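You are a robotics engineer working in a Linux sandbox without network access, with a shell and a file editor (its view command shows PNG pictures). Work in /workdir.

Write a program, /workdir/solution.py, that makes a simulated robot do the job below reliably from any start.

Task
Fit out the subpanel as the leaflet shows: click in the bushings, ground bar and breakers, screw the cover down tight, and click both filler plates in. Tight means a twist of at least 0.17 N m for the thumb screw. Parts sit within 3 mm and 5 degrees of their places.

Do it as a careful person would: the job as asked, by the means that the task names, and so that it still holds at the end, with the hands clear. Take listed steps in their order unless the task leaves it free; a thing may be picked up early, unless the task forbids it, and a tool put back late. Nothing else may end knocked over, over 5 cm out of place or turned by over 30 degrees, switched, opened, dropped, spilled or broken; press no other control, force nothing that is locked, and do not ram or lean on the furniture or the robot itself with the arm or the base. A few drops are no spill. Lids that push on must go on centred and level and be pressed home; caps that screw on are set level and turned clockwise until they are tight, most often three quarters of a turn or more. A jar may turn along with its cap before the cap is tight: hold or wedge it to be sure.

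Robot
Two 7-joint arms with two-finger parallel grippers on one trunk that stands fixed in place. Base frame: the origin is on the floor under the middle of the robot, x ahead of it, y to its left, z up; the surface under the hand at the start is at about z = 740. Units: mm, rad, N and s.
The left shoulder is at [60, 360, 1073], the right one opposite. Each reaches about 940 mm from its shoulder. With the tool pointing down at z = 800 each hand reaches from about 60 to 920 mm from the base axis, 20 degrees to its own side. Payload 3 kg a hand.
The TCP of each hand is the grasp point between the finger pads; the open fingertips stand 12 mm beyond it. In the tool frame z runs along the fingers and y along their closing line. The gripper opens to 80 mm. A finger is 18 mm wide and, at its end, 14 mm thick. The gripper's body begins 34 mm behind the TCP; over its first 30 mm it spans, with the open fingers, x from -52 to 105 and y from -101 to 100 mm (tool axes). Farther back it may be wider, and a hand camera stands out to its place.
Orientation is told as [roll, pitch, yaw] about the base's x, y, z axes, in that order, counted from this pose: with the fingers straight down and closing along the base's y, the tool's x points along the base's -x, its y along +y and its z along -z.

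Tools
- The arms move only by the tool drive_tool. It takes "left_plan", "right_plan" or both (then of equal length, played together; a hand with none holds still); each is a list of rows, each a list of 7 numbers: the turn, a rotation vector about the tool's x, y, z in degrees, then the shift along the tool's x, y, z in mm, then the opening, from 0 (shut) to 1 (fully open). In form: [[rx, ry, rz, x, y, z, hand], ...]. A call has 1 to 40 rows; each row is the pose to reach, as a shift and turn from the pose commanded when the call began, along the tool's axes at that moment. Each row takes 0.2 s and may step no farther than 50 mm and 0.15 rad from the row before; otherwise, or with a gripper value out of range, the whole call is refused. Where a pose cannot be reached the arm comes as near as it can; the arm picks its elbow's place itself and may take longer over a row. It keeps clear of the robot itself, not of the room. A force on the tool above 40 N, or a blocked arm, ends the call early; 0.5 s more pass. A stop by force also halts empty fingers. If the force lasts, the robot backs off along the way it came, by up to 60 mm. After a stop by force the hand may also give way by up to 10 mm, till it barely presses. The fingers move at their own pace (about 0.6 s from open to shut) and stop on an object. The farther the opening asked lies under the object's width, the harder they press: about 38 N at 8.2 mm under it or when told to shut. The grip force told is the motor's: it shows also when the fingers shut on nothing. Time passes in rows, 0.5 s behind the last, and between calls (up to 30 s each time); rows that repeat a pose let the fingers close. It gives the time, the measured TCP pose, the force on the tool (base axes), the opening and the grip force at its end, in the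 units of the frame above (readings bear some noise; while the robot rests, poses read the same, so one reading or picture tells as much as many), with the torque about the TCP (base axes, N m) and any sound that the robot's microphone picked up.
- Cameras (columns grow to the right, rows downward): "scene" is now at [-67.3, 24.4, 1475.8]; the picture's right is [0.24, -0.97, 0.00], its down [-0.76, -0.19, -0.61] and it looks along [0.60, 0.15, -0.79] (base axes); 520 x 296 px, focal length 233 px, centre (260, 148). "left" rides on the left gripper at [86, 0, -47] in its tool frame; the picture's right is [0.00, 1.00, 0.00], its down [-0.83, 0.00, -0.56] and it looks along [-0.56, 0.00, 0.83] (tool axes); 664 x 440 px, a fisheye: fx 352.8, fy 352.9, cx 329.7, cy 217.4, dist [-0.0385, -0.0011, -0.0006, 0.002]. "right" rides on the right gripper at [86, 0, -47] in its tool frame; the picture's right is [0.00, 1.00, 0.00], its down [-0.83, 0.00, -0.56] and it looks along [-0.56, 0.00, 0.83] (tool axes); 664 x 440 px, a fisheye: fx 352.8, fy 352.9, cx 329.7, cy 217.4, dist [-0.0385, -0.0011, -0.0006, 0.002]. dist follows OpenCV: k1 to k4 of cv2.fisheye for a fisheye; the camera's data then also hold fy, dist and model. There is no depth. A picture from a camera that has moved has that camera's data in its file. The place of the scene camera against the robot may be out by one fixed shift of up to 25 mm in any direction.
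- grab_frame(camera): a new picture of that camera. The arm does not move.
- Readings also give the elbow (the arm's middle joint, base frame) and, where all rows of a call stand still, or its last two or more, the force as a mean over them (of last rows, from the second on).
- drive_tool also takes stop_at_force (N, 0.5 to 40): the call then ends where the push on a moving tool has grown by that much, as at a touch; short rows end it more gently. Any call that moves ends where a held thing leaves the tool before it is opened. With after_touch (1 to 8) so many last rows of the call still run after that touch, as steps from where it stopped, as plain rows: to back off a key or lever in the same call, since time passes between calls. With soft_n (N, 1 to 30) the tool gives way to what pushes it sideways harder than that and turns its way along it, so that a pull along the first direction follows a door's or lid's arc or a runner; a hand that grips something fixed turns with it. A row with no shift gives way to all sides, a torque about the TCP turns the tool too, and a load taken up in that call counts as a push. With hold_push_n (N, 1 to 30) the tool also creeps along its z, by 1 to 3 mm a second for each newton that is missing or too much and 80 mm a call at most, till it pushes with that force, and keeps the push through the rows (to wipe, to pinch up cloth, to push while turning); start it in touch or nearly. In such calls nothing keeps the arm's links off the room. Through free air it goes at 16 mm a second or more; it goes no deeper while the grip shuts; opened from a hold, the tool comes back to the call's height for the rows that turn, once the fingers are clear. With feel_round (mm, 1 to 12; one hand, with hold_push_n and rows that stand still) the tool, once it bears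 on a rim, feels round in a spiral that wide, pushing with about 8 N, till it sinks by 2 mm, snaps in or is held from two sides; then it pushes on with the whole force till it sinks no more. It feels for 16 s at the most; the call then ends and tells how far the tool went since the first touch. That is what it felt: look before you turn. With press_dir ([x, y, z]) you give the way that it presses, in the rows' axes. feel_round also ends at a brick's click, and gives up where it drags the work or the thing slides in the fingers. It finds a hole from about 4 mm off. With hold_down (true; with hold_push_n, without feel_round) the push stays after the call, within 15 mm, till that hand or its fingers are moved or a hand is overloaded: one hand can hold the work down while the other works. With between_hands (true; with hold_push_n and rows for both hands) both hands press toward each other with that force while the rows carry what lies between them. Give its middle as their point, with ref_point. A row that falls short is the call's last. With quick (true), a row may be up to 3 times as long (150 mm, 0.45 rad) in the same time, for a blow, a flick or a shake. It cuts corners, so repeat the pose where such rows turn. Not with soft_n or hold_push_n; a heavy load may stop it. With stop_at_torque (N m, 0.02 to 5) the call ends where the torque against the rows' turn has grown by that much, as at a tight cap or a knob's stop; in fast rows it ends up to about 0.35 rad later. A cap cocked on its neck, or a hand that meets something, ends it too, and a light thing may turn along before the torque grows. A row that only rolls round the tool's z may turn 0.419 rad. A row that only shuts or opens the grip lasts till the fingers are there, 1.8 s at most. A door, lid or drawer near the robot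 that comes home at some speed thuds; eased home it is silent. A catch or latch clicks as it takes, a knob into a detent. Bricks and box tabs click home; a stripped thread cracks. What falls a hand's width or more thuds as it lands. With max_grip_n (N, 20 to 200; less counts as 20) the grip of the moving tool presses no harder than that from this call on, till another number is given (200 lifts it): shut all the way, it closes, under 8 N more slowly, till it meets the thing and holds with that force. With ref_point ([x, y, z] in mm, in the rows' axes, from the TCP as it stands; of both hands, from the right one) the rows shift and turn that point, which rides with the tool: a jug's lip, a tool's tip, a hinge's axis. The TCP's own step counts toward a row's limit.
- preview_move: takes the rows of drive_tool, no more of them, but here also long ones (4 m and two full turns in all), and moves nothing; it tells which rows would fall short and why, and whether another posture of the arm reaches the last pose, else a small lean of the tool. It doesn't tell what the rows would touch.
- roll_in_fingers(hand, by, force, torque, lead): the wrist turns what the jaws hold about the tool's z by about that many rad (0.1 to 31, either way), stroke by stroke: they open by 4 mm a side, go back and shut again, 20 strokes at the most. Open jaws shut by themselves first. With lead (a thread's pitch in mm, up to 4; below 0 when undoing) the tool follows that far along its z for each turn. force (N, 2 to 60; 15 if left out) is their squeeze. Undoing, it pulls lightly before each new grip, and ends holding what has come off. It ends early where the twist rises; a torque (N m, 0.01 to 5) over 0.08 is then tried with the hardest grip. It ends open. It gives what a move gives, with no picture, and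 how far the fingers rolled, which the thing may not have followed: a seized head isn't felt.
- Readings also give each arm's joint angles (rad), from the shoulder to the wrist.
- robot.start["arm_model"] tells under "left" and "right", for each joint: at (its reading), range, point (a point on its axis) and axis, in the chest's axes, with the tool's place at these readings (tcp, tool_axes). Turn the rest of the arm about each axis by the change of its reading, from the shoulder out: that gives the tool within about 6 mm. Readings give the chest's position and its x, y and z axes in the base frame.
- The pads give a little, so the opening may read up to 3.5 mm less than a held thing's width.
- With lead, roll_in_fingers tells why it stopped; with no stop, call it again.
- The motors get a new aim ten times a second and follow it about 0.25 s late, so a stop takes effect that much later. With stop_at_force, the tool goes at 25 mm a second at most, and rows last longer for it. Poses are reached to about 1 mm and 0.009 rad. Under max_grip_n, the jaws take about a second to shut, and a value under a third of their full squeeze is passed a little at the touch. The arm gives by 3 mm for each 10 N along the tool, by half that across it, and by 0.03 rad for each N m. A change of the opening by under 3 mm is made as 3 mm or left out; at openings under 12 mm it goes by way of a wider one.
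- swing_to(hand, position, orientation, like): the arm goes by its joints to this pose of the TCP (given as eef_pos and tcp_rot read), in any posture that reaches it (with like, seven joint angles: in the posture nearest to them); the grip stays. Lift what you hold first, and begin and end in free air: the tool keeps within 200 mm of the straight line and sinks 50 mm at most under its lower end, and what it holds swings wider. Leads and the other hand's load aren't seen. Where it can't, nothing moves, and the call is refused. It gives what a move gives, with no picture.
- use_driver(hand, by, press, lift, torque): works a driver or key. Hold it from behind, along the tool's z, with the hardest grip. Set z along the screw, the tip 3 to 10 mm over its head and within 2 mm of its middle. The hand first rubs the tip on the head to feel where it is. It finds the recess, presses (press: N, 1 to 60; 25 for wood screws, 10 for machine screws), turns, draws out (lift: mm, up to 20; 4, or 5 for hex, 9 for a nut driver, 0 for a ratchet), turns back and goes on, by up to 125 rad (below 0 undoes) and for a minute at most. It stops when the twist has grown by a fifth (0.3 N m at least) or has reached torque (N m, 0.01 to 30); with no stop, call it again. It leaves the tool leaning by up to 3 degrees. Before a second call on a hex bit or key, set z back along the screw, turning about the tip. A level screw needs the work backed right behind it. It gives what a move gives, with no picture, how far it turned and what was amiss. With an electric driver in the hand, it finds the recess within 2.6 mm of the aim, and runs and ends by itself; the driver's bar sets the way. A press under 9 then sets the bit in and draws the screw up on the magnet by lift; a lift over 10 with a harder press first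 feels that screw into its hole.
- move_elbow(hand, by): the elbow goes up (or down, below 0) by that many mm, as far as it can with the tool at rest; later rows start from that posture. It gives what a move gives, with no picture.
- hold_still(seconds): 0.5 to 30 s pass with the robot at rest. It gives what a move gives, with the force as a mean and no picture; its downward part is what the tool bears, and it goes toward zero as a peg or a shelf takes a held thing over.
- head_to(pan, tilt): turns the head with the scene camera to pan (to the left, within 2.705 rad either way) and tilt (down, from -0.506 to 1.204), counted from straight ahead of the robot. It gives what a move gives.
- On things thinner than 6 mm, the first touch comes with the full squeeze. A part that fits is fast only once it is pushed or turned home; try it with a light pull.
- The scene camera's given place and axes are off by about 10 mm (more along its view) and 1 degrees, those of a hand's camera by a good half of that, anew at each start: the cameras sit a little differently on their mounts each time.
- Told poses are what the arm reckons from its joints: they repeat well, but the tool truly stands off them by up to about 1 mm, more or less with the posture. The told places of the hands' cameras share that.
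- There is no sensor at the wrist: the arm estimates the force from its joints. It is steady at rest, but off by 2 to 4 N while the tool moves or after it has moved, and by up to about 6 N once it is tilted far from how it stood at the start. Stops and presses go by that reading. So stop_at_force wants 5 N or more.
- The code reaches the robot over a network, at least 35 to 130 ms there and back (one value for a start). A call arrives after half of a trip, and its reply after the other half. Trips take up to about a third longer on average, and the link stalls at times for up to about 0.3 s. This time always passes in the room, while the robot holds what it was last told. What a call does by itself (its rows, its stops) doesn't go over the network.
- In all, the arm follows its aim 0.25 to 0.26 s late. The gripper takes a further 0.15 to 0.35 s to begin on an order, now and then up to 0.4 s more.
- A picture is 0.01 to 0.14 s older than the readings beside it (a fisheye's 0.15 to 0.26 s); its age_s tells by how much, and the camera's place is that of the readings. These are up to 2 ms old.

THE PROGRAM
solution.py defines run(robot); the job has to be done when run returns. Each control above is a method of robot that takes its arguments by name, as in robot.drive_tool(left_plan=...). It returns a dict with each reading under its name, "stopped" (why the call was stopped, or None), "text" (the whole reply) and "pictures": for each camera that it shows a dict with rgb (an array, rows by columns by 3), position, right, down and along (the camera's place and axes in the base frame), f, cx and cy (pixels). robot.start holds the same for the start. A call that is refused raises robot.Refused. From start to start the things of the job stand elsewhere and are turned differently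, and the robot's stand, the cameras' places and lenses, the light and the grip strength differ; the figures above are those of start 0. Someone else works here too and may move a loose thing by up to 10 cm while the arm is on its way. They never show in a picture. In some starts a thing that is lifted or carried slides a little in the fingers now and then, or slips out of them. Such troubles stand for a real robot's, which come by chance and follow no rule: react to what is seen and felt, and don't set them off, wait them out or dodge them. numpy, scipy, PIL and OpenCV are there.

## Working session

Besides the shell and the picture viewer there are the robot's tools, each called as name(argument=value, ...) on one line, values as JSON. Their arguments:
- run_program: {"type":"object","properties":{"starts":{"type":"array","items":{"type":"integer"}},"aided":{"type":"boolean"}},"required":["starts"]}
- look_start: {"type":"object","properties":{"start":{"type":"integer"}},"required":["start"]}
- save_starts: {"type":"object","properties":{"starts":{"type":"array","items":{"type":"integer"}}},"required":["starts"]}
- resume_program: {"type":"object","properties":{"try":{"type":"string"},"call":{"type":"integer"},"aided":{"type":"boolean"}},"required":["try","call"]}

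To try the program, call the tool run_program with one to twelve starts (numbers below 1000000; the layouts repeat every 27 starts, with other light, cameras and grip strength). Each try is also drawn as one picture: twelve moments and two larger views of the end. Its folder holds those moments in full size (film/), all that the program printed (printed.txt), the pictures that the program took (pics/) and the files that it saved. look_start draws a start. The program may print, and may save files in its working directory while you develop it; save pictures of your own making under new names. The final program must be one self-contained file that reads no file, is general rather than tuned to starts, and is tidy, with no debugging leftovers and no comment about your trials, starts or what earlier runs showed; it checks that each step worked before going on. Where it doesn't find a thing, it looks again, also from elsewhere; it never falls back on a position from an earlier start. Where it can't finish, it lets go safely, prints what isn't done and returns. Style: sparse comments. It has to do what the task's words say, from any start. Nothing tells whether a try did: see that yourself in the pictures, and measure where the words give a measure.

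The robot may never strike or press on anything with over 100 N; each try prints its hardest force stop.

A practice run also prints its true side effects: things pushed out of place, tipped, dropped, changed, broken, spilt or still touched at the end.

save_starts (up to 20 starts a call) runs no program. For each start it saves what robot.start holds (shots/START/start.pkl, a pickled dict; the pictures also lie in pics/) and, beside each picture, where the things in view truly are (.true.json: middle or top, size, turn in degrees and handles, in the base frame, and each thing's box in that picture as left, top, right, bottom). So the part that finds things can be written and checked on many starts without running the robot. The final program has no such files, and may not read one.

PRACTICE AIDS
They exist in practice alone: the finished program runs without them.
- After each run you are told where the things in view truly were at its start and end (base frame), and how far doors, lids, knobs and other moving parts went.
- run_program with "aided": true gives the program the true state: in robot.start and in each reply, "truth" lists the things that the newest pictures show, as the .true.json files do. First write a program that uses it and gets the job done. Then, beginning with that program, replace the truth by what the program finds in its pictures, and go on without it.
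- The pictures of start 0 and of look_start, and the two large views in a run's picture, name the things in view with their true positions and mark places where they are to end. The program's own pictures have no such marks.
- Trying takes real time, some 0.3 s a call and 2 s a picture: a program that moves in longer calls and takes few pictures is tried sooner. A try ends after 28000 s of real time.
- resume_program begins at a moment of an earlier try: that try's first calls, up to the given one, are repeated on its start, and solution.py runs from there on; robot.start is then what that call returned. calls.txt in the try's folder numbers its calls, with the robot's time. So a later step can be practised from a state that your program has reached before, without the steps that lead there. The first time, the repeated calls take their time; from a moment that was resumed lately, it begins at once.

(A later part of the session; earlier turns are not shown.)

View /tmp/a.png

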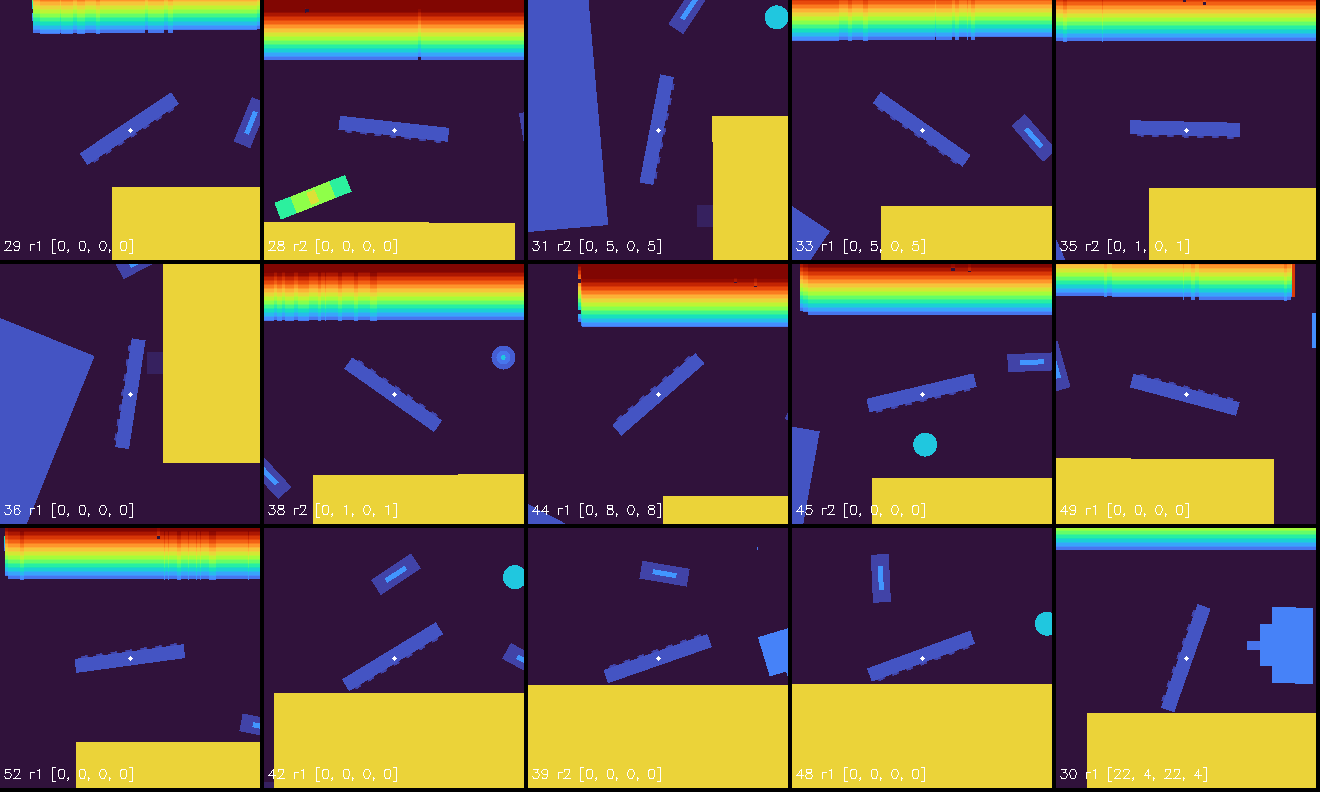

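```bash
cd /workdir; ls runs; for f in runs/00[4-9]*/printed.txt runs/01[0-5]*/printed.txt; do echo "== $f"; head -c 2300 $f; done
```

```text
002_start1
004_start0
005_start0
006_start0
007_start0
008_start0
009_start0
010_start0
011_start0
012_start0
013_start0
014_start0
014_start1
014_start2
014_start3
014_start4
015_start27
015_start31
015_start33
015_start38
016_start27
016_start28
016_start29
016_start30
016_start31
016_start32
016_start33
016_start34
016_start35
016_start36
016_start37
016_start38
017_start39
017_start40
017_start41
017_start42
017_start43
017_start44
017_start45
017_start46
018_start47
018_start48
018_start49
018_start50
018_start51
018_start52
018_start53
019_start7
020_start7
021_start34
== runs/004_start0/printed.txt
['Refused', 'start']
{'name': 'panel cover', 'centre': [539.0, 694.0, 759.0], 'size': [328.0, 208.0, 38.0], 'yaw': 22.0, 'tilt': 0, 'foot_top_z': [740.0, 778.0]}
{'name': 'cable bushing', 'centre': [748.0, 91.0, 751.0], 'size': [28.0, 28.0, 23.0], 'yaw': 8.0, 'tilt': 0, 'foot_top_z': [740.0, 763.0]}
{'name': 'cable bushing', 'centre': [762.0, 145.0, 751.0], 'size': [28.0, 28.0, 23.0], 'yaw': 167.0, 'tilt': 0, 'foot_top_z': [740.0, 763.0]}
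{'name': 'cable bushing', 'centre': [686.0, -183.0, 751.0], 'size': [28.0, 28.0, 23.0], 'yaw': 13.0, 'tilt': 0, 'foot_top_z': [740.0, 763.0]}
{'name': 'cable bushing', 'centre': [433.0, -74.0, 751.0], 'size': [28.0, 28.0, 23.0], 'yaw': 151.0, 'tilt': 0, 'foot_top_z': [740.0, 763.0]}
{'name': 'ground bar', 'centre': [730.0, 415.0, 745.0], 'size': [110.0, 10.0, 16.0], 'yaw': -106.0, 'tilt': 90, 'foot_top_z': [740.0, 750.0]}
{'name': 'fifty amp breaker', 'centre': [676.0, -119.0, 773.0], 'size': [37.0, 76.0, 66.0], 'yaw': -89.0, 'tilt': 0, 'foot_top_z': [740.0, 806.0]}
{'name': 'thirty amp breaker', 'centre': [563.0, 73.0, 759.0], 'size': [37.0, 76.0, 66.0], 'yaw': 25.0, 'tilt': 90, 'foot_top_z': [740.0, 777.0]}
{'name': 'twenty amp breaker', 'centre': [334.0, -27.0, 749.0], 'size': [18.0, 76.0, 66.0], 'yaw': -174.0, 'tilt': 90, 'foot_top_z': [740.0, 758.0]}
{'name': 'ground fault breaker', 'centre': [605.0, -41.0, 749.0], 'size': [18.0, 76.0, 66.0], 'yaw': 18.0, 'tilt': 90, 'foot_top_z': [740.0, 758.0]}
{'name': 'fifteen amp breaker', 'centre': [745.0, -13.0, 749.0], 'size': [18.0, 76.0, 66.0], 'yaw': 87.0, 'tilt': 90, 'foot_top_z': [740.0, 758.0]}
{'name': 'twenty amp breaker', 'centre': [467.0, -238.0, 749.0], 'size': [18.0, 76.0, 66.0], 'yaw': -43.0, 'tilt': 90, 'foot_top_z': [740.0, 758.0]}
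{'name': 'ground fault breaker', 'centre': [517.0, -66.0, 749.0], 'size': [18.0, 76.0, 66.0], 'yaw': -123.0, 'tilt': 90, 'foot_top_z': [740.0, 758.0]}
{'name': 'fifteen amp breaker', 'centre': [448.0, 53.0, 749.0], 'size': [18.0, 76.0, 66.0], 'yaw': -20.0, 'tilt': 90, 'foot_top_z': [740.0, 758.0]}
{'name': 'thumb screw', 'centre': [589.0, -185.0, 755.0], 'size': [25.0, 25.0, 30.0], 'yaw': -5.0, 'tilt': 0, 'foot_top_z': [740.0, 770.0]}
{'name': 'thumb screw', 'centre': [758.0, -232.0, 755.0], 'size': [25.0, 25.0, 30.0], 'yaw': -165.0, 'ti== runs/005_start0/printed.txt
 left t 1.6 p [649.6, 351.3, 1000.5] rpy [-0.004, -0.297, 0.103] F [-1.0, -1.5, 0.4] T [0.03, 0.51, 0.02] gap 80.0 0.0 | []
 left t 3.2 p [821.3, 392.1, 995.8] rpy [0.0, -0.712, 0.099] F [-1.0, -4.1, -0.2] T [0.26, 0.13, 0.5] gap 80.0 0.0 | []
 left t 4.5 p [832.0, 293.2, 994.1] rpy [0.002, -0.714, 0.101] F [0.3, -2.4, -1.0] T [0.05, 0.24, 0.33] gap 80.0 0.0 | []
 left t 5.7 p [842.1, 223.6, 994.8] rpy [0.002, -0.714, 0.101] F [-0.6, -1.9, -0.5] T [0.17, 0.06, 0.18] gap 80.0 0.1 | []
 left t 8.4 p [797.0, 391.6, 875.0] rpy [0.0, -0.715, 0.101] F [-0.3, -3.0, -0.4] T [0.32, 0.2, 0.56] gap 80.0 0.2 | []
 left t 9.7 p [806.8, 292.4, 875.1] rpy [0.0, -0.714, 0.103] F [0.0, -1.8, -0.5] T [0.03, 0.29, 0.24] gap 80.0 0.1 | []
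 left t 10.9 p [816.8, 221.0, 875.4] rpy [0.0, -0.714, 0.102] F [-0.3, -1.9, -1.3] T [0.11, 0.33, 0.31] gap 80.0 0.1 | []
 left t 14.0 p [649.9, 299.6, 999.3] rpy [-0.002, 0.298, 0.094] F [-0.5, 0.3, 0.5] T [0.13, 0.14, 0.2] gap 80.0 0.0 | []
 left t 15.9 p [737.3, 303.9, 958.1] rpy [0.004, 0.55, 0.098] F [0.1, 2.3, 0.5] T [-0.15, 0.17, 0.19] gap 80.0 0.0 | ['left hand out of reach, approached as far as the arm can: row 3 (row 3: the arm is stretched; short by 14.0 mm and 0.035 rad)']
 left t 16.8 p [737.5, 303.3, 957.1] rpy [0.003, 0.552, 0.098] F [0.6, 1.9, 0.0] T [-0.09, 0.18, 0.33] gap 80.0 0.1 | ['left hand out of reach, approached as far as the arm can: row 1 (row 1: the arm is stretched; short by 32.0 mm and 0.052 rad)']
 left t 17.7 p [735.4, 303.8, 956.4] rpy [0.003, 0.552, 0.098] F [1.1, 1.6, -0.5] T [-0.02, 0.06, 0.04] gap 80.0 0.1 | ['left hand out of reach, approached as far as the arm can: row 1 (row 1: the arm is stretched; short by 35.0 mm and 0.052 rad)']
 left t 19.5 p [645.3, 354.6, 883.3] rpy [-0.002, 0.597, 0.105] F [0.8, 2.1, 0.7] T [-0.01, -0.04, 0.16] gap 80.0 0.0 | []
 left t 21.0 p [655.6, 234.1, 882.3] rpy [0.001, 0.599, 0.104] F [0.6, 2.1, 0.1] T [-0.09, 0.25, 0.21] gap 80.0 0.1 | []
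 left t 22.5 p [624.5, 298.2, 860.0] rpy [0.0, 0.95, 0.105] F [0.5, 3.0, -1.0] T [0.02, -0.14, 0.09] gap 80.0 0.0 | []
 left t 24.6 p [500.6, 500.2, 999.4] rpy [-0.003, 0.3, 0.1] F [-0.3, 1.0, -1.5] T [0.1, 0.05, 0.06] gap 80.0 0.0 | []
 left t 27.2 p [580.8, 710.6, 972.7] rpy [0.0, 0.599, 0.405] F [0.0, 1.8, 0.2] T [-0.29, 0.28, -0.08] g== runs/006_start0/printed.txt
 right t 2.6 p [449.6, -400.8, 1049.8] rpy [0.003, 0.002, 0.0] F [-1.2, 1.4, -0.9] T [-0.17, 0.0, -0.02] gap 80.0 0.1 | []
 left t 4.4 p [599.9, 299.4, 1000.3] rpy [0.002, 0.403, 0.1] F [0.7, 1.2, -0.5] T [-0.23, 0.3, -0.04] gap 80.0 0.1 | []
 left t 6.2 p [599.7, 449.6, 949.9] rpy [-0.302, 0.396, 0.1] F [0.5, 1.7, 1.2] T [0.01, -0.03, 0.12] gap 80.0 0.0 | []
 left t 8.9 p [599.6, 149.4, 950.3] rpy [0.299, 0.4, 0.096] F [-0.3, 1.5, -0.6] T [0.05, -0.04, -0.04] gap 80.0 0.0 | []
 left t 11.0 p [479.7, 299.9, 900.5] rpy [0.003, -0.101, 0.096] F [-0.2, -0.6, 0.0] T [0.0, 0.28, 0.1] gap 80.0 0.2 | []
 left t 13.5 p [620.0, 299.6, 930.0] rpy [0.0, 0.304, -0.803] F [-1.0, 0.4, -0.2] T [0.06, 0.15, 0.16] gap 80.0 0.1 | []
 left t 15.7 p [619.7, 300.0, 930.0] rpy [-0.002, 0.297, -1.505] F [-0.3, -0.1, -0.2] T [0.12, 0.3, 0.07] gap 80.0 0.0 | []
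 left t 17.8 p [640.2, 299.4, 930.4] rpy [0.0, 0.197, -2.199] F [-0.6, -0.7, -1.1] T [0.03, 0.01, 0.0] gap 80.0 0.0 | []
 left t 21.0 p [619.8, 299.9, 929.8] rpy [-0.002, 0.302, -0.803] F [-1.0, 0.4, -0.6] T [0.07, -0.09, 0.17] gap 80.0 0.0 | []
 left t 24.5 p [620.0, 299.4, 929.9] rpy [-0.004, 0.302, 0.803] F [0.1, 1.1, -0.4] T [-0.24, 0.27, 0.09] gap 80.0 0.1 | []
 left t 26.6 p [619.8, 299.8, 930.0] rpy [0.002, 0.302, 1.497] F [-0.7, -0.2, -0.1] T [0.02, 0.14, 0.06] gap 80.0 0.1 | []
 left t 28.8 p [619.8, 299.1, 929.5] rpy [0.005, 0.204, 2.201] F [-0.7, -0.3, 0.1] T [-0.11, -0.1, 0.16] gap 80.0 0.0 | []
 left t 31.9 p [619.8, 299.6, 929.8] rpy [-0.002, 0.299, 0.799] F [0.5, 0.2, 1.6] T [-0.09, 0.08, 0.15] gap 80.0 0.1 | []
 left t 34.0 p [540.0, 299.6, 860.0] rpy [0.002, 0.204, 0.049] F [-0.2, 0.7, -0.2] T [-0.13, 0.1, 0.12] gap 80.0 0.1 | []
 left t 35.5 p [540.2, 390.2, 860.0] rpy [0.0, 0.204, 0.05] F [0.5, 1.5, 0.4] T [-0.09, 0.07, 0.06] gap 80.0 0.0 | []
 left t 37.5 p [539.4, 209.3, 859.8] rpy [0.002, 0.207, 0.05] F [-1.8, 0.5, 0.2] T [0.02, -0.02, -0.03] gap 80.0 0.1 | []
 left t 39.2 p [659.6, 299.4, 850.1] rpy [0.002, 0.199, 0.049] F [-0.9, 1.5, -0.1] T [-0.06, -0.05, 0.14] gap 80.0 0.0 | []
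 left t 40.5 p [729.7, 299.5, 849.6] rpy [0.002, 0.201, 0.049] F [1.2, 2.1, -0.5] T [-0.27, 0.28, 0.12] gap 80.0 0.0 | []
 left t 42.0 p [759.4, 399.6, 849.5] rpy [0.002, 0.199, 0.049] F [-0.8, 0.2, 0.3] T [0.01, 0.04, 0.12] gap== runs/007_start0/printed.txt
 left t 1.2 p [449.4, 449.9, 1050.5] rpy [-0.004, -0.002, 0.002] F [-0.5, -0.3, -1.2] T [-0.04, -0.01, 0.08] gap 80.0 0.0 | []
 right t 2.8 p [449.8, -100.5, 1000.1] rpy [0.003, 0.399, 0.103] F [-1.4, 0.1, -0.1] T [-0.2, -0.16, -0.01] gap 80.0 0.0 | []
 right t 4.3 p [450.1, 0.4, 949.9] rpy [-0.3, 0.401, 0.101] F [-1.5, -0.1, 1.4] T [-0.07, -0.24, 0.31] gap 80.0 0.0 | []
 right t 6.8 p [449.8, -250.4, 950.1] rpy [0.302, 0.398, 0.099] F [-1.2, 0.7, -0.9] T [-0.2, -0.13, 0.08] gap 80.0 0.0 | []
 right t 8.7 p [400.0, -150.2, 900.0] rpy [0.003, -0.103, 0.102] F [-0.6, -0.5, 0.1] T [0.13, 0.08, 0.03] gap 80.0 0.1 | []
 right t 11.2 p [450.5, -149.5, 930.6] rpy [0.0, 0.304, -0.799] F [-2.1, -0.8, -0.9] T [-0.06, -0.05, -0.11] gap 80.0 0.1 | []
 right t 13.4 p [450.7, -149.8, 930.3] rpy [-0.004, 0.304, -1.498] F [-1.2, 0.5, 0.5] T [-0.13, -0.13, -0.07] gap 80.0 0.1 | []
 right t 17.9 p [449.8, -150.6, 929.9] rpy [0.003, 0.3, 0.805] F [-0.2, -0.6, -0.9] T [-0.07, 0.15, 0.07] gap 80.0 0.1 | []
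 right t 20.1 p [450.5, -149.5, 930.2] rpy [0.002, 0.299, 1.501] F [-0.9, 0.8, 0.4] T [-0.21, -0.03, 0.04] gap 80.0 0.0 | []
 right t 22.2 p [449.8, -150.5, 930.7] rpy [0.002, 0.201, 2.203] F [-1.1, 1.6, 0.0] T [-0.26, -0.03, 0.08] gap 80.0 0.0 | []
 right t 25.1 p [449.7, -300.2, 1050.3] rpy [0.0, -0.002, 0.998] F [-0.5, 0.8, -0.5] T [-0.14, 0.01, 0.07] gap 80.0 0.0 | []
 left t 27.3 p [479.0, 148.7, 1050.3] rpy [0.004, 0.002, 0.004] F [-1.4, 0.1, 1.4] T [0.02, -0.01, 0.04] gap 80.0 0.1 | []
 right t 29.7 p [480.2, -53.4, 1125.3] rpy [-0.003, -0.974, 1.574] F [-3.5, 0.4, -0.6] T [-0.2, -0.09, -0.4] gap 80.0 0.0 | []
 left t 32.0 p [479.5, 149.3, 1050.3] rpy [-0.002, 0.0, -0.801] F [-0.5, -0.6, 0.2] T [-0.05, -0.01, 0.14] gap 80.0 0.0 | []
L [479.5, 149.3, 1050.3] [-0.002, 0.0, -0.801]
 left t 34.1 p [479.6, 149.5, 1050.5] rpy [-0.002, 0.002, -1.569] F [-0.4, 0.4, -0.8] T [-0.11, 0.07, 0.23] gap 80.0 0.0 | []
L [479.6, 149.5, 1050.5] [-0.002, 0.002, -1.569]
 left t 36.5 p [479.5, 149.4, 1050.7] rpy [-0.002, 0.001, -2.355] F [-1.1, -0.2, 0.0] T [0.05, 0.2, -0.17] gap 80.0 0.0 | []
L [479.5, 149.4, 1050.7] [-0.002, 0.001, -2.355]
 left t 39.4 p [479.7, 149.6, 1050.5] rpy [-0.002, 0.0, -1.57] F [-0.5, 0.7, 0.2] T [-0.12, -0.06, 0.05] gap 0.0 29.3 | []
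 left t 43.5 p [479.6, 149.7, == runs/008_start0/printed.txt
 right t 3.2 p [450.6, -150.4, 1000.3] rpy [-0.004, -0.003, 1.574] F [-1.3, 0.7, 0.3] T [-0.12, 0.07, 0.08] gap 80.0 0.1 | []
 left t 5.8 p [500.1, 299.7, 1050.5] rpy [0.002, 0.003, -1.204] F [-0.2, 0.4, -0.2] T [0.0, -0.05, 0.0] gap 80.0 0.1 | []
 left t 8.0 p [499.2, 7.9, 1030.2] rpy [0.001, -0.97, -1.576] F [1.7, -1.0, 0.6] T [0.16, 0.29, 0.2] gap 80.0 0.0 | []
 right t 9.5 p [432.4, -74.2, 879.4] rpy [0.0, 0.002, 1.569] F [-1.8, 1.2, 0.1] T [-0.05, -0.09, 0.16] gap 48.1 0.1 | []
 right t 10.7 p [433.1, -74.7, 794.5] rpy [0.0, 0.0, 1.569] F [-1.0, -0.2, -0.4] T [0.04, -0.1, 0.05] gap 48.1 0.1 | []
 right t 12.3 p [432.5, -74.2, 770.3] rpy [0.0, 0.0, 1.569] F [-1.6, -1.1, 0.6] T [0.17, -0.09, 0.17] gap 48.1 0.1 | []
 right t 14.5 p [432.4, -74.2, 770.4] rpy [0.0, 0.0, 1.569] F [-1.6, -1.1, 0.6] T [0.16, -0.1, 0.17] gap 25.6 38.2 | []
 right t 15.9 p [433.5, -74.8, 900.7] rpy [0.0, 0.0, 1.569] F [0.7, 0.9, -1.3] T [-0.14, 0.18, -0.13] gap 25.6 37.7 | []
 right t 17.3 p [500.0, -140.3, 1000.1] rpy [0.0, 0.0, 1.569] F [-1.1, 0.3, -0.6] T [-0.12, 0.0, 0.01] gap 25.6 37.8 | []
 right t 18.5 p [499.7, -80.1, 999.5] rpy [0.0, 0.0, 1.569] F [-1.9, 0.3, 1.0] T [-0.05, -0.16, 0.03] gap 25.6 37.8 | []
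 right t 20.4 p [500.1, -79.8, 999.7] rpy [0.0, 0.0, 2.066] F [-2.3, 0.1, -0.5] T [-0.02, -0.21, 0.02] gap 25.6 38.0 | []
 right t 23.0 p [500.0, -79.9, 999.7] rpy [0.002, -0.899, 1.567] F [-2.0, 1.5, 0.2] T [-0.38, 0.02, -0.4] gap 25.6 37.8 | []
 right t 25.1 p [500.5, -140.4, 999.7] rpy [-0.002, 0.0, 1.569] F [-1.4, 0.1, 0.8] T [0.03, 0.05, 0.05] gap 25.6 38.5 | []
 right t 26.5 p [432.2, -74.1, 879.8] rpy [-0.002, -0.004, 1.569] F [-1.1, 0.9, 1.6] T [-0.01, -0.02, 0.1] gap 25.6 38.0 | []
 right t 27.7 p [432.6, -74.1, 784.5] rpy [-0.002, -0.004, 1.571] F [-1.4, 1.1, 0.7] T [-0.26, 0.01, 0.1] gap 25.6 38.3 | []
 right t 29.4 p [433.6, -73.7, 770.1] rpy [-0.002, -0.002, 1.571] F [-0.9, 0.5, 0.5] T [-0.12, 0.01, 0.05] gap 25.0 38.2 | ["stopped in row 1 (right hand): the force on the tool changed by as much as was asked; the commanded pose now lies on the row's line, as far along as the tool got"]
 right t 31.4 p [432.7, -74.0, 770.1] rpy [-0.002, -0.002, 1.571] F [-1.5, 0.3, 0.9] T [-0.06, -0.01, 0.12] gap 48.1 0.0 | []
 right t 32.6 p [432.7, -74.0, 879.8] rpy [-0.002, -== runs/009_start0/printed.txt
 right t 2.3 p [600.5, -41.0, 879.8] rpy [0.0, -0.001, 0.028] F [-0.1, 0.5, -0.7] T [0.01, -0.05, -0.01] gap 80.0 0.1 | []
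 right t 3.5 p [599.8, -40.4, 782.8] rpy [-0.002, 0.002, 0.026] F [-1.9, 0.5, 0.3] T [-0.09, -0.15, 0.15] gap 80.0 0.0 | []
 right t 5.1 p [599.6, -41.2, 758.1] rpy [-0.002, 0.0, 0.026] F [-1.9, -0.5, -0.1] T [0.11, -0.12, 0.17] gap 80.0 0.0 | []
 right t 7.1 p [599.5, -41.2, 758.0] rpy [0.0, 0.0, 0.026] F [-1.9, -0.6, -0.2] T [0.08, -0.1, 0.19] gap 75.6 38.0 | []
 right t 8.5 p [599.9, -41.6, 880.3] rpy [-0.002, 0.002, 0.026] F [-0.6, 0.6, -1.2] T [-0.01, 0.05, -0.04] gap 75.6 37.7 | []
 right t 10.7 p [329.9, -200.6, 880.1] rpy [-0.002, 0.0, 0.0] F [-1.4, -0.3, -1.1] T [0.09, -0.15, -0.01] gap 75.6 38.2 | []
 right t 11.9 p [330.0, -200.3, 772.9] rpy [-0.002, 0.002, 0.0] F [-2.0, 1.0, 0.4] T [-0.07, -0.13, 0.1] gap 75.6 38.3 | []
 right t 13.5 p [330.1, -200.3, 757.7] rpy [-0.002, 0.002, 0.0] F [-2.2, 0.1, 1.7] T [0.02, -0.07, 0.12] gap 75.6 37.9 | ["stopped in row 1 (right hand): the force on the tool changed by as much as was asked; the commanded pose now lies on the row's line, as far along as t"]
 right t 15.3 p [330.1, -200.2, 757.7] rpy [-0.002, 0.002, 0.0] F [-1.7, 0.5, 0.9] T [-0.04, -0.14, 0.09] gap 80.0 0.1 | []
 right t 16.7 p [329.5, -199.7, 880.7] rpy [0.0, 0.0, 0.0] F [-0.6, 0.8, -0.1] T [-0.17, -0.07, -0.12] gap 80.0 0.0 | []
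 right t 19.9 p [641.7, -7.4, 880.6] rpy [0.0, -0.002, 1.484] F [-2.2, 0.5, 0.0] T [-0.19, -0.14, -0.04] gap 23.7 0.1 | []
 right t 21.1 p [642.3, -6.9, 791.2] rpy [-0.002, -0.002, 1.484] F [-1.0, 0.3, 0.6] T [-0.03, 0.06, -0.05] gap 23.7 0.0 | []
 right t 22.7 p [642.1, -6.6, 766.2] rpy [0.0, -0.003, 1.484] F [-1.9, 0.9, 0.4] T [-0.23, -0.07, 0.1] gap 23.7 0.1 | []
 right t 24.9 p [642.1, -6.7, 766.3] rpy [0.0, -0.003, 1.484] F [-1.8, 0.7, 0.7] T [-0.21, -0.04, 0.07] gap 5.0 38.2 | []
 right t 26.3 p [641.1, -7.4, 900.9] rpy [0.002, -0.002, 1.482] F [-1.4, -0.2, -0.6] T [0.0, -0.15, -0.01] gap 5.0 38.1 | []
 right t 28.1 p [498.9, -140.6, 1000.3] rpy [0.002, -0.005, 1.566] F [0.3, 1.3, 0.2] T [-0.13, 0.1, 0.03] gap 5.0 37.7 | []
 right t 29.4 p [499.3, -80.1, 1000.5] rpy [0.002, -0.005, 1.567] F [-0.5, -0.4, 0.5] T [-0.05, -0.04, -0.04] gap 5.0 37.7 | []
 left t 32.8 p [499.9, 199.6, 1050.2] rpy [0.0== runs/010_start0/printed.txt
 right t 1.6 p [407.8, -44.4, 899.4] rpy [-0.002, 0.002, 0.0] F [-1.6, -0.4, -0.1] T [0.02, -0.04, 0.17] gap 80.0 0.1 | []
 right t 3.3 p [600.8, -41.5, 900.0] rpy [-0.004, 0.003, 0.028] F [-1.7, 0.9, -0.3] T [-0.23, -0.09, 0.1] gap 80.0 0.0 | []
 right t 4.5 p [600.3, -40.9, 783.1] rpy [-0.004, 0.002, 0.029] F [-1.3, 0.8, 1.1] T [-0.06, -0.06, 0.11] gap 80.0 0.1 | []
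 right t 6.1 p [600.0, -41.5, 758.1] rpy [-0.004, 0.002, 0.029] F [-2.2, 0.0, -0.1] T [-0.01, -0.12, 0.09] gap 80.0 0.0 | []
GRIP right t 8.1 p [600.1, -41.6, 758.2] rpy [-0.005, 0.002, 0.029] F [-2.0, 0.5, -0.6] T [-0.09, -0.1, 0.09] gap 75.6 37.7 | []
LIFT right t 9.9 p [600.1, -41.7, 900.1] rpy [-0.004, 0.002, 0.029] F [-2.2, 0.7, -1.9] T [-0.09, -0.05, 0.12] gap 75.6 38.2 | []
 right t 12.2 p [330.0, -200.2, 899.5] rpy [-0.003, 0.002, 0.002] F [-1.1, -0.6, -1.1] T [0.09, -0.07, 0.08] gap 75.6 38.0 | []
 right t 13.5 p [330.1, -200.1, 773.0] rpy [-0.002, 0.002, 0.004] F [-1.1, 0.4, -0.4] T [-0.08, 0.06, 0.09] gap 75.6 38.0 | []
 right t 15.0 p [329.8, -201.4, 758.4] rpy [-0.005, 0.002, 0.002] F [-2.2, 1.2, -0.6] T [-0.08, -0.11, -0.02] gap 75.6 38.3 | ['stopped in row 1 (right hand): the force on the tool passed its limit at 60 N (the readings are from after the stop); the commanded pose is now the me']
 right t 16.8 p [330.3, -201.1, 758.3] rpy [-0.005, 0.004, 0.002] F [-2.4, 1.1, 0.1] T [-0.11, -0.17, -0.05] gap 80.0 0.1 | []
 right t 18.2 p [329.9, -199.3, 899.9] rpy [-0.003, 0.0, 0.002] F [-1.3, -0.2, 0.4] T [0.01, -0.01, -0.03] gap 80.0 0.1 | []
 right t 20.4 p [399.6, -449.5, 1049.8] rpy [-0.002, 0.004, 0.004] F [-2.3, 0.7, -0.9] T [-0.07, -0.13, -0.01] gap 80.0 0.0 | []
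 left t 21.7 p [457.7, 351.7, 900.1] rpy [0.0, 0.0, 0.004] F [-0.1, -0.7, 1.1] T [0.19, 0.15, 0.04] gap 80.0 0.0 | []
 left t 24.6 p [762.3, 143.9, 899.6] rpy [0.001, 0.0, 0.897] F [-0.3, 0.5, -1.4] T [-0.09, 0.12, 0.06] gap 44.1 0.1 | []
 left t 25.9 p [762.2, 144.7, 796.1] rpy [0.001, 0.0, 0.897] F [-0.7, 0.7, -0.1] T [-0.06, 0.05, 0.13] gap 44.1 0.1 | []
 left t 28.0 p [762.1, 144.6, 774.3] rpy [0.003, 0.002, 0.897] F [-0.1, 0.0, 1.1] T [-0.18, 0.13, 0.02] gap 44.1 0.1 | ["stopped in row 1 (left hand): the force on the tool changed by as much as was asked; the commanded pose now lies on the row's line, as far along as== runs/011_start0/printed.txt
ROLL 0.22 left t 369.7 p [506.1, 423.1, 836.0] rpy [-0.011, -0.007, 2.941] F [0.6, -1.7, 0.4] T [0.16, 0.11, -0.02] gap 37.8 0.0 | ['fingers rolled: 2.007', 'strokes: 2']
[([507.0, 423.0, 813.0], -86.0)]
ROLL 0.30 left t 393.7 p [507.4, 423.3, 836.2] rpy [-0.009, 0.0, 3.061] F [-0.4, 1.0, 0.0] T [-0.21, -0.05, 0.13] gap 37.8 0.1 | ['fingers rolled: 2.007', 'strokes: 3']
[([507.0, 423.0, 813.0], -87.0)]
ROLL 0.40 left t 418.1 p [507.4, 423.3, 836.5] rpy [-0.014, 0.005, -3.103] F [0.1, -0.4, 0.6] T [0.11, 0.18, -0.12] gap 37.8 0.1 | ['fingers rolled: 2.007', 'strokes: 3']
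[([507.0, 423.0, 813.0], -88.0)]
ROLL 0.50 left t 441.6 p [507.3, 423.3, 836.9] rpy [-0.009, 0.007, -2.986] F [0.6, -0.3, -0.2] T [-0.03, 0.07, 0.13] gap 37.8 0.2 | ['fingers rolled: 2.007', 'strokes: 3']
[([507.0, 423.0, 813.0], -89.0)]
ROLL 0.70 left t 464.8 p [507.1, 424.0, 837.1] rpy [-0.007, 0.0, -2.866] F [-0.3, -0.5, 0.0] T [0.02, 0.07, 0.06] gap 37.8 0.0 | ['fingers rolled: 2.007', 'strokes: 3']
[([507.0, 423.0, 813.0], -90.0)]
ROLL 1.00 left t 480.4 p [506.9, 423.1, 837.3] rpy [0.0, 0.002, 2.478] F [0.4, 0.3, 0.1] T [-0.11, 0.17, 0.08] gap 37.6 0.1 | ['fingers rolled: 2.007', 'strokes: 2']
[([507.0, 423.0, 813.0], -91.0)]
== runs/012_start0/printed.txt
[506.8, 423.7, 835.8] [0.0, 0.009, -1.344] [-0.463, 0.204, 0.295, 2.557, -0.178, 0.394, -1.353]
835.7 23.3 free (0.205, 0.005) grip [((0.149, 0.015), 0.047, 23.3), ((-0.02, 0.016), 0.096, 23.3), ((0.145, 0.064), 0.192, 23.1), ((0.106, 0.046), 0.494, 23.3)] open (0.068, 0.004) [([507.0, 423.0, 813.0], -95.0)]
830 23.5 free (-0.09, 0.0) grip [((0.054, 0.025), 0.044, 23.7), ((-0.009, 0.049), 0.096, 23.5), ((0.071, 0.033), 0.192, 23.5), ((0.145, 0.046), 0.497, 23.7)] open (0.146, 0.005) [([507.0, 423.0, 813.0], -98.0)]
825 23.9 free (0.091, 0.003) grip [((-0.04, 0.027), 0.043, 23.7), ((-0.026, 0.02), 0.094, 23.5), ((0.156, 0.046), 0.192, 23.7), ((0.086, 0.051), 0.496, 23.7)] open (0.136, 0.005) [([507.0, 423.0, 813.0], -101.0)]
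== runs/013_start0/printed.txt
0.47 0.1 True 0.09 -0.05  []
0.47 0.15 True 0.16 -0.16  []
0.47 0.2 False 0.8 0.04  []
0.47 0.25 False 0.8 -0.18  []
0.47 0.3 False 0.8 -0.03  []
0.47 0.4 False 0.8 -0.09  []
0.47 0.5 False 0.8 0.05  []
0.47 0.7 False 0.8 -0.08  []
0 0.1 True 0.0 -0.11 [-85.0] []
0 0.15 True 0.01 -0.07 [-87.0] []
0 0.2 True 0.0 -0.03 [-87.0] []
0 0.25 True 0.01 -0.13 [-88.0] []
0 0.3 True 0.01 -0.02 [-89.0] []
0 0.4 True 0.07 -0.17 [-92.0] []
0 0.5 True 0.39 -0.03 [-99.0] []
0 0.7 True 0.26 0.03 [-100.0] []
== runs/014_start0/printed.txt
swing 3.200000000000003 [499.9, 280.4, 950.0] [0.004, 0.002, -0.002] [0.49, -0.113, -0.314, 2.543, -0.058, 0.71, 0.222] 8.0, -405.1, 1389.0]
chest position: [0.2, 0.0, 1073.1]
chest axes: [[1.0, 0.0, 0.0], [0.0, 1.0, 0.0], [0.0, 0.0, 1.0]]
head pan, tilt: [0.246, 0.909]
    [499.8, 280.4, 979.8] [0.483, -0.176, -0.305, 2.519, -0.079, 0.796, 0.237]
    [499.8, 280.3, 950.1] [0.483, -0.113, -0.307, 2.545, -0.058, 0.71, 0.222]
swing 1.7000000000000028 [499.9, 280.3, 950.1] [0.004, 0.002, 0.0] [-0.099, -0.113, 0.283, 2.545, 0.044, 0.71, 0.15] 389.0]
chest position: [0.3, 0.3, 1073.1]
chest axes: [[1.0, 0.0, -0.0001], [0.0, 1.0, -0.0003], [0.0001, 0.0003, 1.0]]
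head pan, tilt: [0.246, 0.909]
    [499.3, 279.7, 980.0] [-0.093, -0.176, 0.274, 2.519, 0.061, 0.796, 0.136]
    [500.3, 279.6, 949.8] [-0.096, -0.11, 0.279, 2.543, 0.042, 0.709, 0.15]
swing 1.3999999999999986 [420.0, 450.2, 899.7] [-0.002, -0.003, 0.297] [-0.293, -0.194, 0.051, 2.817, 0.024, 0.515, 0.033] 04.0, 1389.0]
chest position: [0.1, 0.0, 1073.1]
chest axes: [[1.0, 0.0002, 0.0], [-0.0002, 1.0, 0.0], [0.0, 0.0, 1.0]]
head pan, tilt: [0.246, 0.909]
    [420.2, 449.7, 930.2] [-0.29, -0.286, 0.049, 2.801, 0.024, 0.623, 0.033]
    [420.1, 449.6, 900.2] [-0.29, -0.195, 0.051, 2.815, 0.021, 0.518, 0.037]
swing 2.200000000000003 [420.1, 449.6, 899.4] [-0.005, -0.005, 0.302] [-1.093, -0.298, 0.939, 2.798, 0.466, 0.567, -0.274] 8.0, -405.1, 1388.9]
chest position: [0.2, 0.0, 1073.1]
chest axes: [[1.0, 0.0, 0.0], [0.0, 1.0, 0.0], [0.0, 0.0, 1.0]]
head pan, tilt: [0.246, 0.909]
    [420.1, 449.7, 930.8] [-1.028, -0.41, 0.86, 2.779, 0.499, 0.696, -0.304]
    [420.0, 450.3, 899.9] [-1.079, -0.293, 0.92, 2.798, 0.452, 0.565, -0.265]
== runs/014_start1/printed.txt
wall 1798507781.5894375 1798507806.7545624
== runs/014_start2/printed.txt
wall 1798507783.0010056 1798507808.1495802
== runs/014_start3/printed.txt
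wall 1798507806.0334387 1798507830.7307549
== runs/014_start4/printed.txt
wall 1798507783.374722 1798507807.2414644
== runs/015_start27/printed.txt
18 81.9
== runs/015_start31/printed.txt
18 76.7
== runs/015_start33/printed.txt
18 75.8
== runs/015_start38/printed.txt
18 73.7
```

```bash
cd /workdir; tail -c +2200 runs/010_start0/printed.txt | grep -E "^[A-Za-z]|stopped|heard" | sed -E 's/rpy \[[^]]*\] //; s/T \[[^]]*\] //; s/stopped in row ([0-9]+) \((left|right) hand\): the force on the tool/stop\1/; s/; the commanded.*line, as far along as[^"]*//; s/changed by as much as was asked//' | cut -c1-190 | head -70; cat runs/021_start34/printed.txt | cut -c1-200 | head -30
```

```text
GRIP left t 30.2 p [761.6, 144.6, 774.3] F [-0.4, -0.1, 2.0] gap 25.0 38.1 | []
LIFT left t 32.0 p [761.0, 145.1, 899.8] F [-0.2, -0.2, 0.6] gap 25.0 38.2 | []
bush1 left t 35.7 p [659.3, 370.4, 785.0] F [0.4, 0.7, 0.5] gap 25.0 38.2 | []
bush1 784.5 left t 37.1 p [659.4, 370.4, 783.5] F [0.0, 0.2, 0.6] gap 25.0 37.9 | []
bush1 783.0 left t 38.3 p [659.4, 370.4, 782.2] F [-0.5, -0.4, 0.2] gap 25.0 37.9 | []
bush1 781.5 left t 39.5 p [659.5, 370.4, 780.6] F [-0.5, -0.3, 0.2] gap 25.0 38.2 | []
bush1 780.0 left t 40.7 p [659.6, 370.2, 779.4] F [0.0, -0.1, 0.9] gap 25.0 38.2 | []
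bush1 778.5 left t 41.9 p [660.0, 370.2, 779.2] F [-0.2, -0.1, 3.9] gap 25.0 38.3 | []
bush1 777.0 left t 43.1 p [660.3, 370.2, 779.1] F [-0.1, 0.1, 6.0] gap 25.0 37.6 | []
bush1 775.5 left t 44.3 p [660.3, 370.2, 779.0] F [-0.8, 0.4, 8.3] gap 25.0 37.8 | []
bush1 774.0 left t 45.5 p [660.4, 370.2, 778.9] F [-2.4, 0.3, 12.0] gap 25.0 37.7 | []
bush1 772.5 left t 46.7 p [660.4, 370.3, 778.9] F [-3.5, 0.4, 14.3] gap 25.0 37.4 | []
bush1 771.0 left t 47.9 p [660.6, 370.2, 778.6] F [-5.0, 0.0, 18.0] gap 25.0 38.7 | []
bush1 769.5 left t 49.1 p [660.0, 370.4, 777.7] F [-7.8, 0.1, 18.5] gap 25.0 38.1 | ['heard: snap']
bush1 768.0 left t 50.3 p [660.0, 370.4, 777.7] F [-7.4, -0.4, 20.4] gap 25.0 37.3 | []
bush1 766.5 left t 51.5 p [660.3, 370.4, 776.6] F [-7.7, -0.4, 22.7] gap 25.0 38.0 | []
bush1 765.0 left t 52.7 p [660.7, 370.7, 775.2] F [-7.8, -0.4, 22.5] gap 25.0 37.9 | []
bush1 763.5 left t 53.9 p [660.8, 370.6, 774.8] F [-8.7, -0.1, 24.9] gap 25.0 38.2 | []
bush1 762.0 left t 55.1 p [660.7, 370.7, 774.8] F [-10.9, 0.0, 28.6] gap 25.0 37.4 | []
bush1 pull left t 56.5 p [660.7, 370.6, 774.8] F [5.4, 0.6, -4.7] gap 25.0 37.9 | []
 left t 65.0 p [747.5, 91.0, 775.2] F [0.4, -0.4, 0.5] gap 43.9 0.0 | ["stop1 "]
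GRIP left t 67.4 p [748.1, 90.6, 775.5] F [-0.2, 0.9, 2.1] gap 0.0 26.9 | []
LIFT left t 69.2 p [748.1, 90.9, 900.1] F [0.9, 0.4, 0.6] gap 0.0 26.9 | []
bush2 left t 73.5 p [662.2, 191.3, 775.0] F [-0.6, -0.8, 0.9] gap 0.0 26.7 | []
bush2 feel left t 84.7 p [664.7, 196.1, 774.2] F [-1.8, -0.6, 3.1] gap 0.0 0.0 | ['the left tool went since the first touch: [2.0, 5.2, -0.4]', 'stop3 passed its limit at 40 N (the readings 
ght_elbow: [-54.1, -370.1, 1378.9]
left joints allow a turn about the tool's z of: [4.538, -2.443]
the left tool went since the first touch: [2.0, 5.2, -0.4]
chest position: [-0.1, -0.2, 1073.1]
chest axes: [[1.0, 0.0, 0.0002], [0.0, 1.0, 0.0001], [-0.0002, -0.0001, 1.0]]
head pan, tilt: [0.246, 0.909]
stops so far: 2, the hardest at 60 N
stop3 passed its limit at 40 N (the readings are from after the stop); the commanded pose is now the measured one
GRIP left t 96.2 p [677.7, -119.2, 794.4] F [-1.1, -0.5, 3.8] gap 41.8 37.9 | []
LIFT left t 97.8 p [676.8, -119.4, 898.3] F [-0.8, 0.4, -2.1] gap 41.8 37.9 | []
b50 left t 102.4 p [588.5, 374.9, 836.6] F [-0.3, 0.0, -2.2] gap 41.8 37.3 | []
b50 834.0 left t 103.8 p [588.5, 374.9, 835.2] F [-0.5, 0.0, -1.6] gap 41.8 38.0 | []
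b50 832.0 left t 105.0 p [588.4, 374.9, 833.4] F [-0.5, 0.0, -2.3] gap 41.8 38.1 | []
b50 830.0 left t 106.2 p [588.5, 375.0, 831.5] F [-0.6, -0.5, -2.0] gap 41.8 37.8 | []
b50 828.0 left t 107.4 p [588.3, 374.9, 829.1] F [-1.3, -0.5, -1.3] gap 41.8 38.4 | []
b50 826.0 left t 108.6 p [588.4, 374.6, 827.6] F [-0.7, -1.6, -0.7] gap 41.8 38.1 | []
b50 824.0 left t 109.8 p [589.3, 374.2, 826.6] F [1.6, -0.2, 3.4] gap 41.8 37.9 | []
b50 822.0 left t 111.0 p [589.0, 374.3, 823.4] F [3.5, -0.9, -0.3] gap 41.8 38.6 | []
b50 820.0 left t 112.2 p [589.2, 374.4, 821.7] F [3.8, -1.1, -0.1] gap 41.8 37.9 | []
b50 818.0 left t 113.4 p [589.3, 374.4, 821.6] F [2.3, -0.9, 4.4] gap 41.8 37.7 | []
b50 816.0 left t 114.6 p [589.4, 374.4, 821.5] F [0.9, -1.2, 9.2] gap 41.8 38.5 | []
b50 814.0 left t 115.8 p [589.5, 374.4, 821.4] F [-0.7, -1.0, 14.2] gap 41.8 38.1 | []
b50 812.0 left t 117.0 p [589.9, 374.3, 820.6] F [-0.6, -2.4, 16.6] gap 41.8 37.9 | ['heard: snap']
b50 810.0 left t 118.2 p [589.9, 374.3, 820.6] F [-3.1, -1.6, 21.1] gap 41.8 38.0 | []
b50 808.0 left t 119.4 p [589.9, 374.3, 820.6] F [-4.9, -1.4, 25.7] gap 41.8 37.0 | []
b50 806.0 left t 120.6 p [589.9, 374.3, 820.6] F [-6.4, -1.5, 30.2] gap 41.8 38.1 | []
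b50 804.0 left t 121.8 p [589.9, 374.3, 820.6] F [-8.5, -1.5, 34.9] gap 41.8 38.0 | []
b50 pull left t 123.1 p [589.9, 374.3, 820.6] F [-6.6, -1.5, 30.2] gap 41.8 37.6 | []
GRIP left t 139.1 p [555.0, 653.3, 773.3] F [-0.6, 0.0, 0.7] gap 13.9 38.2 | []
LIFT left t 140.9 p [555.5, 653.5, 899.8] F [-0.9, -0.9, -4.3] gap 13.9 38.1 | []
cover left t 146.4 p [545.5, 280.1, 855.6] F [-0.8, -0.5, -4.3] gap 13.9 37.8 | []
cover 854.0 left t 147.7 p [545.6, 280.0, 854.1] F [-0.6, -0.4, -4.2] gap 13.9 37.9 | []
cover 852.0 left t 149.0 p [545.2, 279.8, 851.5] F [-0.5, -0.7, -4.0] gap 13.9 37.8 | []
cover 850.0 left t 150.2 p [545.3, 280.3, 850.2] F [-0.6, -0.9, -4.3] gap 13.9 38.3 | []
cover 848.0 left t 151.4 p [545.5, 280.4, 847.9] F [-0.5, -0.7, -4.2] gap 13.9 37.8 | []
cover 846.0 left t 152.6 p [545.5, 280.4, 846.4] F [-0.7, -0.4, -4.1] gap 13.9 38.0 | []
cover 844.0 left t 153.8 p [545.5, 280.8, 843.7] F [-0.4, -0.3, -3.6] gap 13.9 38.2 | []
cover 842.0 left t 155.0 p [545.5, 280.5, 841.8] F [-0.7, -0.5, -3.4] gap 13.9 37.8 | []
cover 840.0 left t 156.2 p [545.7, 280.5, 840.1] F [0.1, 1.1, -3.6] gap 13.9 37.8 | []
cover 838.0 left t 157.4 p [545.5, 280.6, 838.3] F [-0.6, 0.3, -5.2] gap 13.9 37.9 | []
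cover 836.0 left t 158.6 p [545.5, 280.6, 835.9] F [0.3, 0.3, -4.6] gap 13.9 37.5 | []
cover 834.0 left t 159.8 p [545.7, 280.3, 834.3] F [0.1, -0.1, -3.8] gap 13.9 38.3 | []
cover 832.0 left t 161.2 p [545.8, 280.3, 834.1] F [0.6, -0.8, 1.9] gap 13.9 38.3 | []
cover 830.0 left t 162.4 p [545.8, 280.3, 834.1] F [-1.5, -0.7, 7.4] gap 13.9 38.2 | []
cover 828.0 left t 163.6 p [545.8, 280.3, 834.1] F [-3.9, 0.2, 12.9] gap 13.9 37.9 | []
   truth hover [789.0, 162.0, 748.0] -59.0 0
   truth low [789.0, 162.0, 748.0] -59.0 0
at [ 0.1 -0.2 19.7]
gap 9.0
   truth held [789.0, 162.0, 848.0] -59.0 0
   truth over [518.0, -20.0, 838.0] -90.0 12
   truth above [518.0, -20.0, 776.0] -90.0 12
(0, 1.5, 12) bottom [ -0.7 -73.7  22.7] F [-0.2  0.3  1. ] gap 9.0 True False
(0, 3, 12) bottom [  0.2 -72.   22.3] F [-0.9 -0.5  1.6] gap 9.0 True False
(0, -1.5, 12) bottom [  0.8 -75.9  15.8] F [-0.7 -0.1  0.9] gap 9.0 True False
(2, 0, 12) bottom [  2.  -75.4  18.4] F [-0.1 -0.8  1. ] gap 9.0 True False
(-2, 0, 12) bottom [ -1.7 -75.2  19.2] F [ 1.  -0.6  1. ] gap 9.0 True False
(4, 0, 12) bottom [  4.  -75.1  19.3] F [-0.4 -0.5  0.2] gap 9.0 True False
(0, 0, 12) bottom [  0.7 -75.4  17.3] F [-0.5 -0.1  0.3] gap 9.0 True False
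   truth in [516.0, -20.0, 765.0] -90.0 12
open 11.4 [-1.6 -1.1  2.2]
   truth released [515.0, -20.0, 760.0] -90.0 0
   truth after [515.0, -20.0, 760.0] -90.0 0
[ True  True]
touch [  0.5 -72.9  28.5] [0.3 1.1 1.9] False
press [  0.3 -73.1  27.5] [-0.5  0.6  0.2] on: [-0.0, 0.1, 1072.9]
chest axes: [[1.0, 0.0, 0.0], [0.0, 1.0, -0.0001], [0.0, 0.0001, 1.0]]
head pan, tilt: [-0.026, 0.874]
heard: snap
stopped in row 11 (left hand): the force on the tool changed by as much as was asked; the commanded pose now lies on the row's line, as far along as the tool got
   truth end [515.0, -20.0, 759.0] -90.0 0
```

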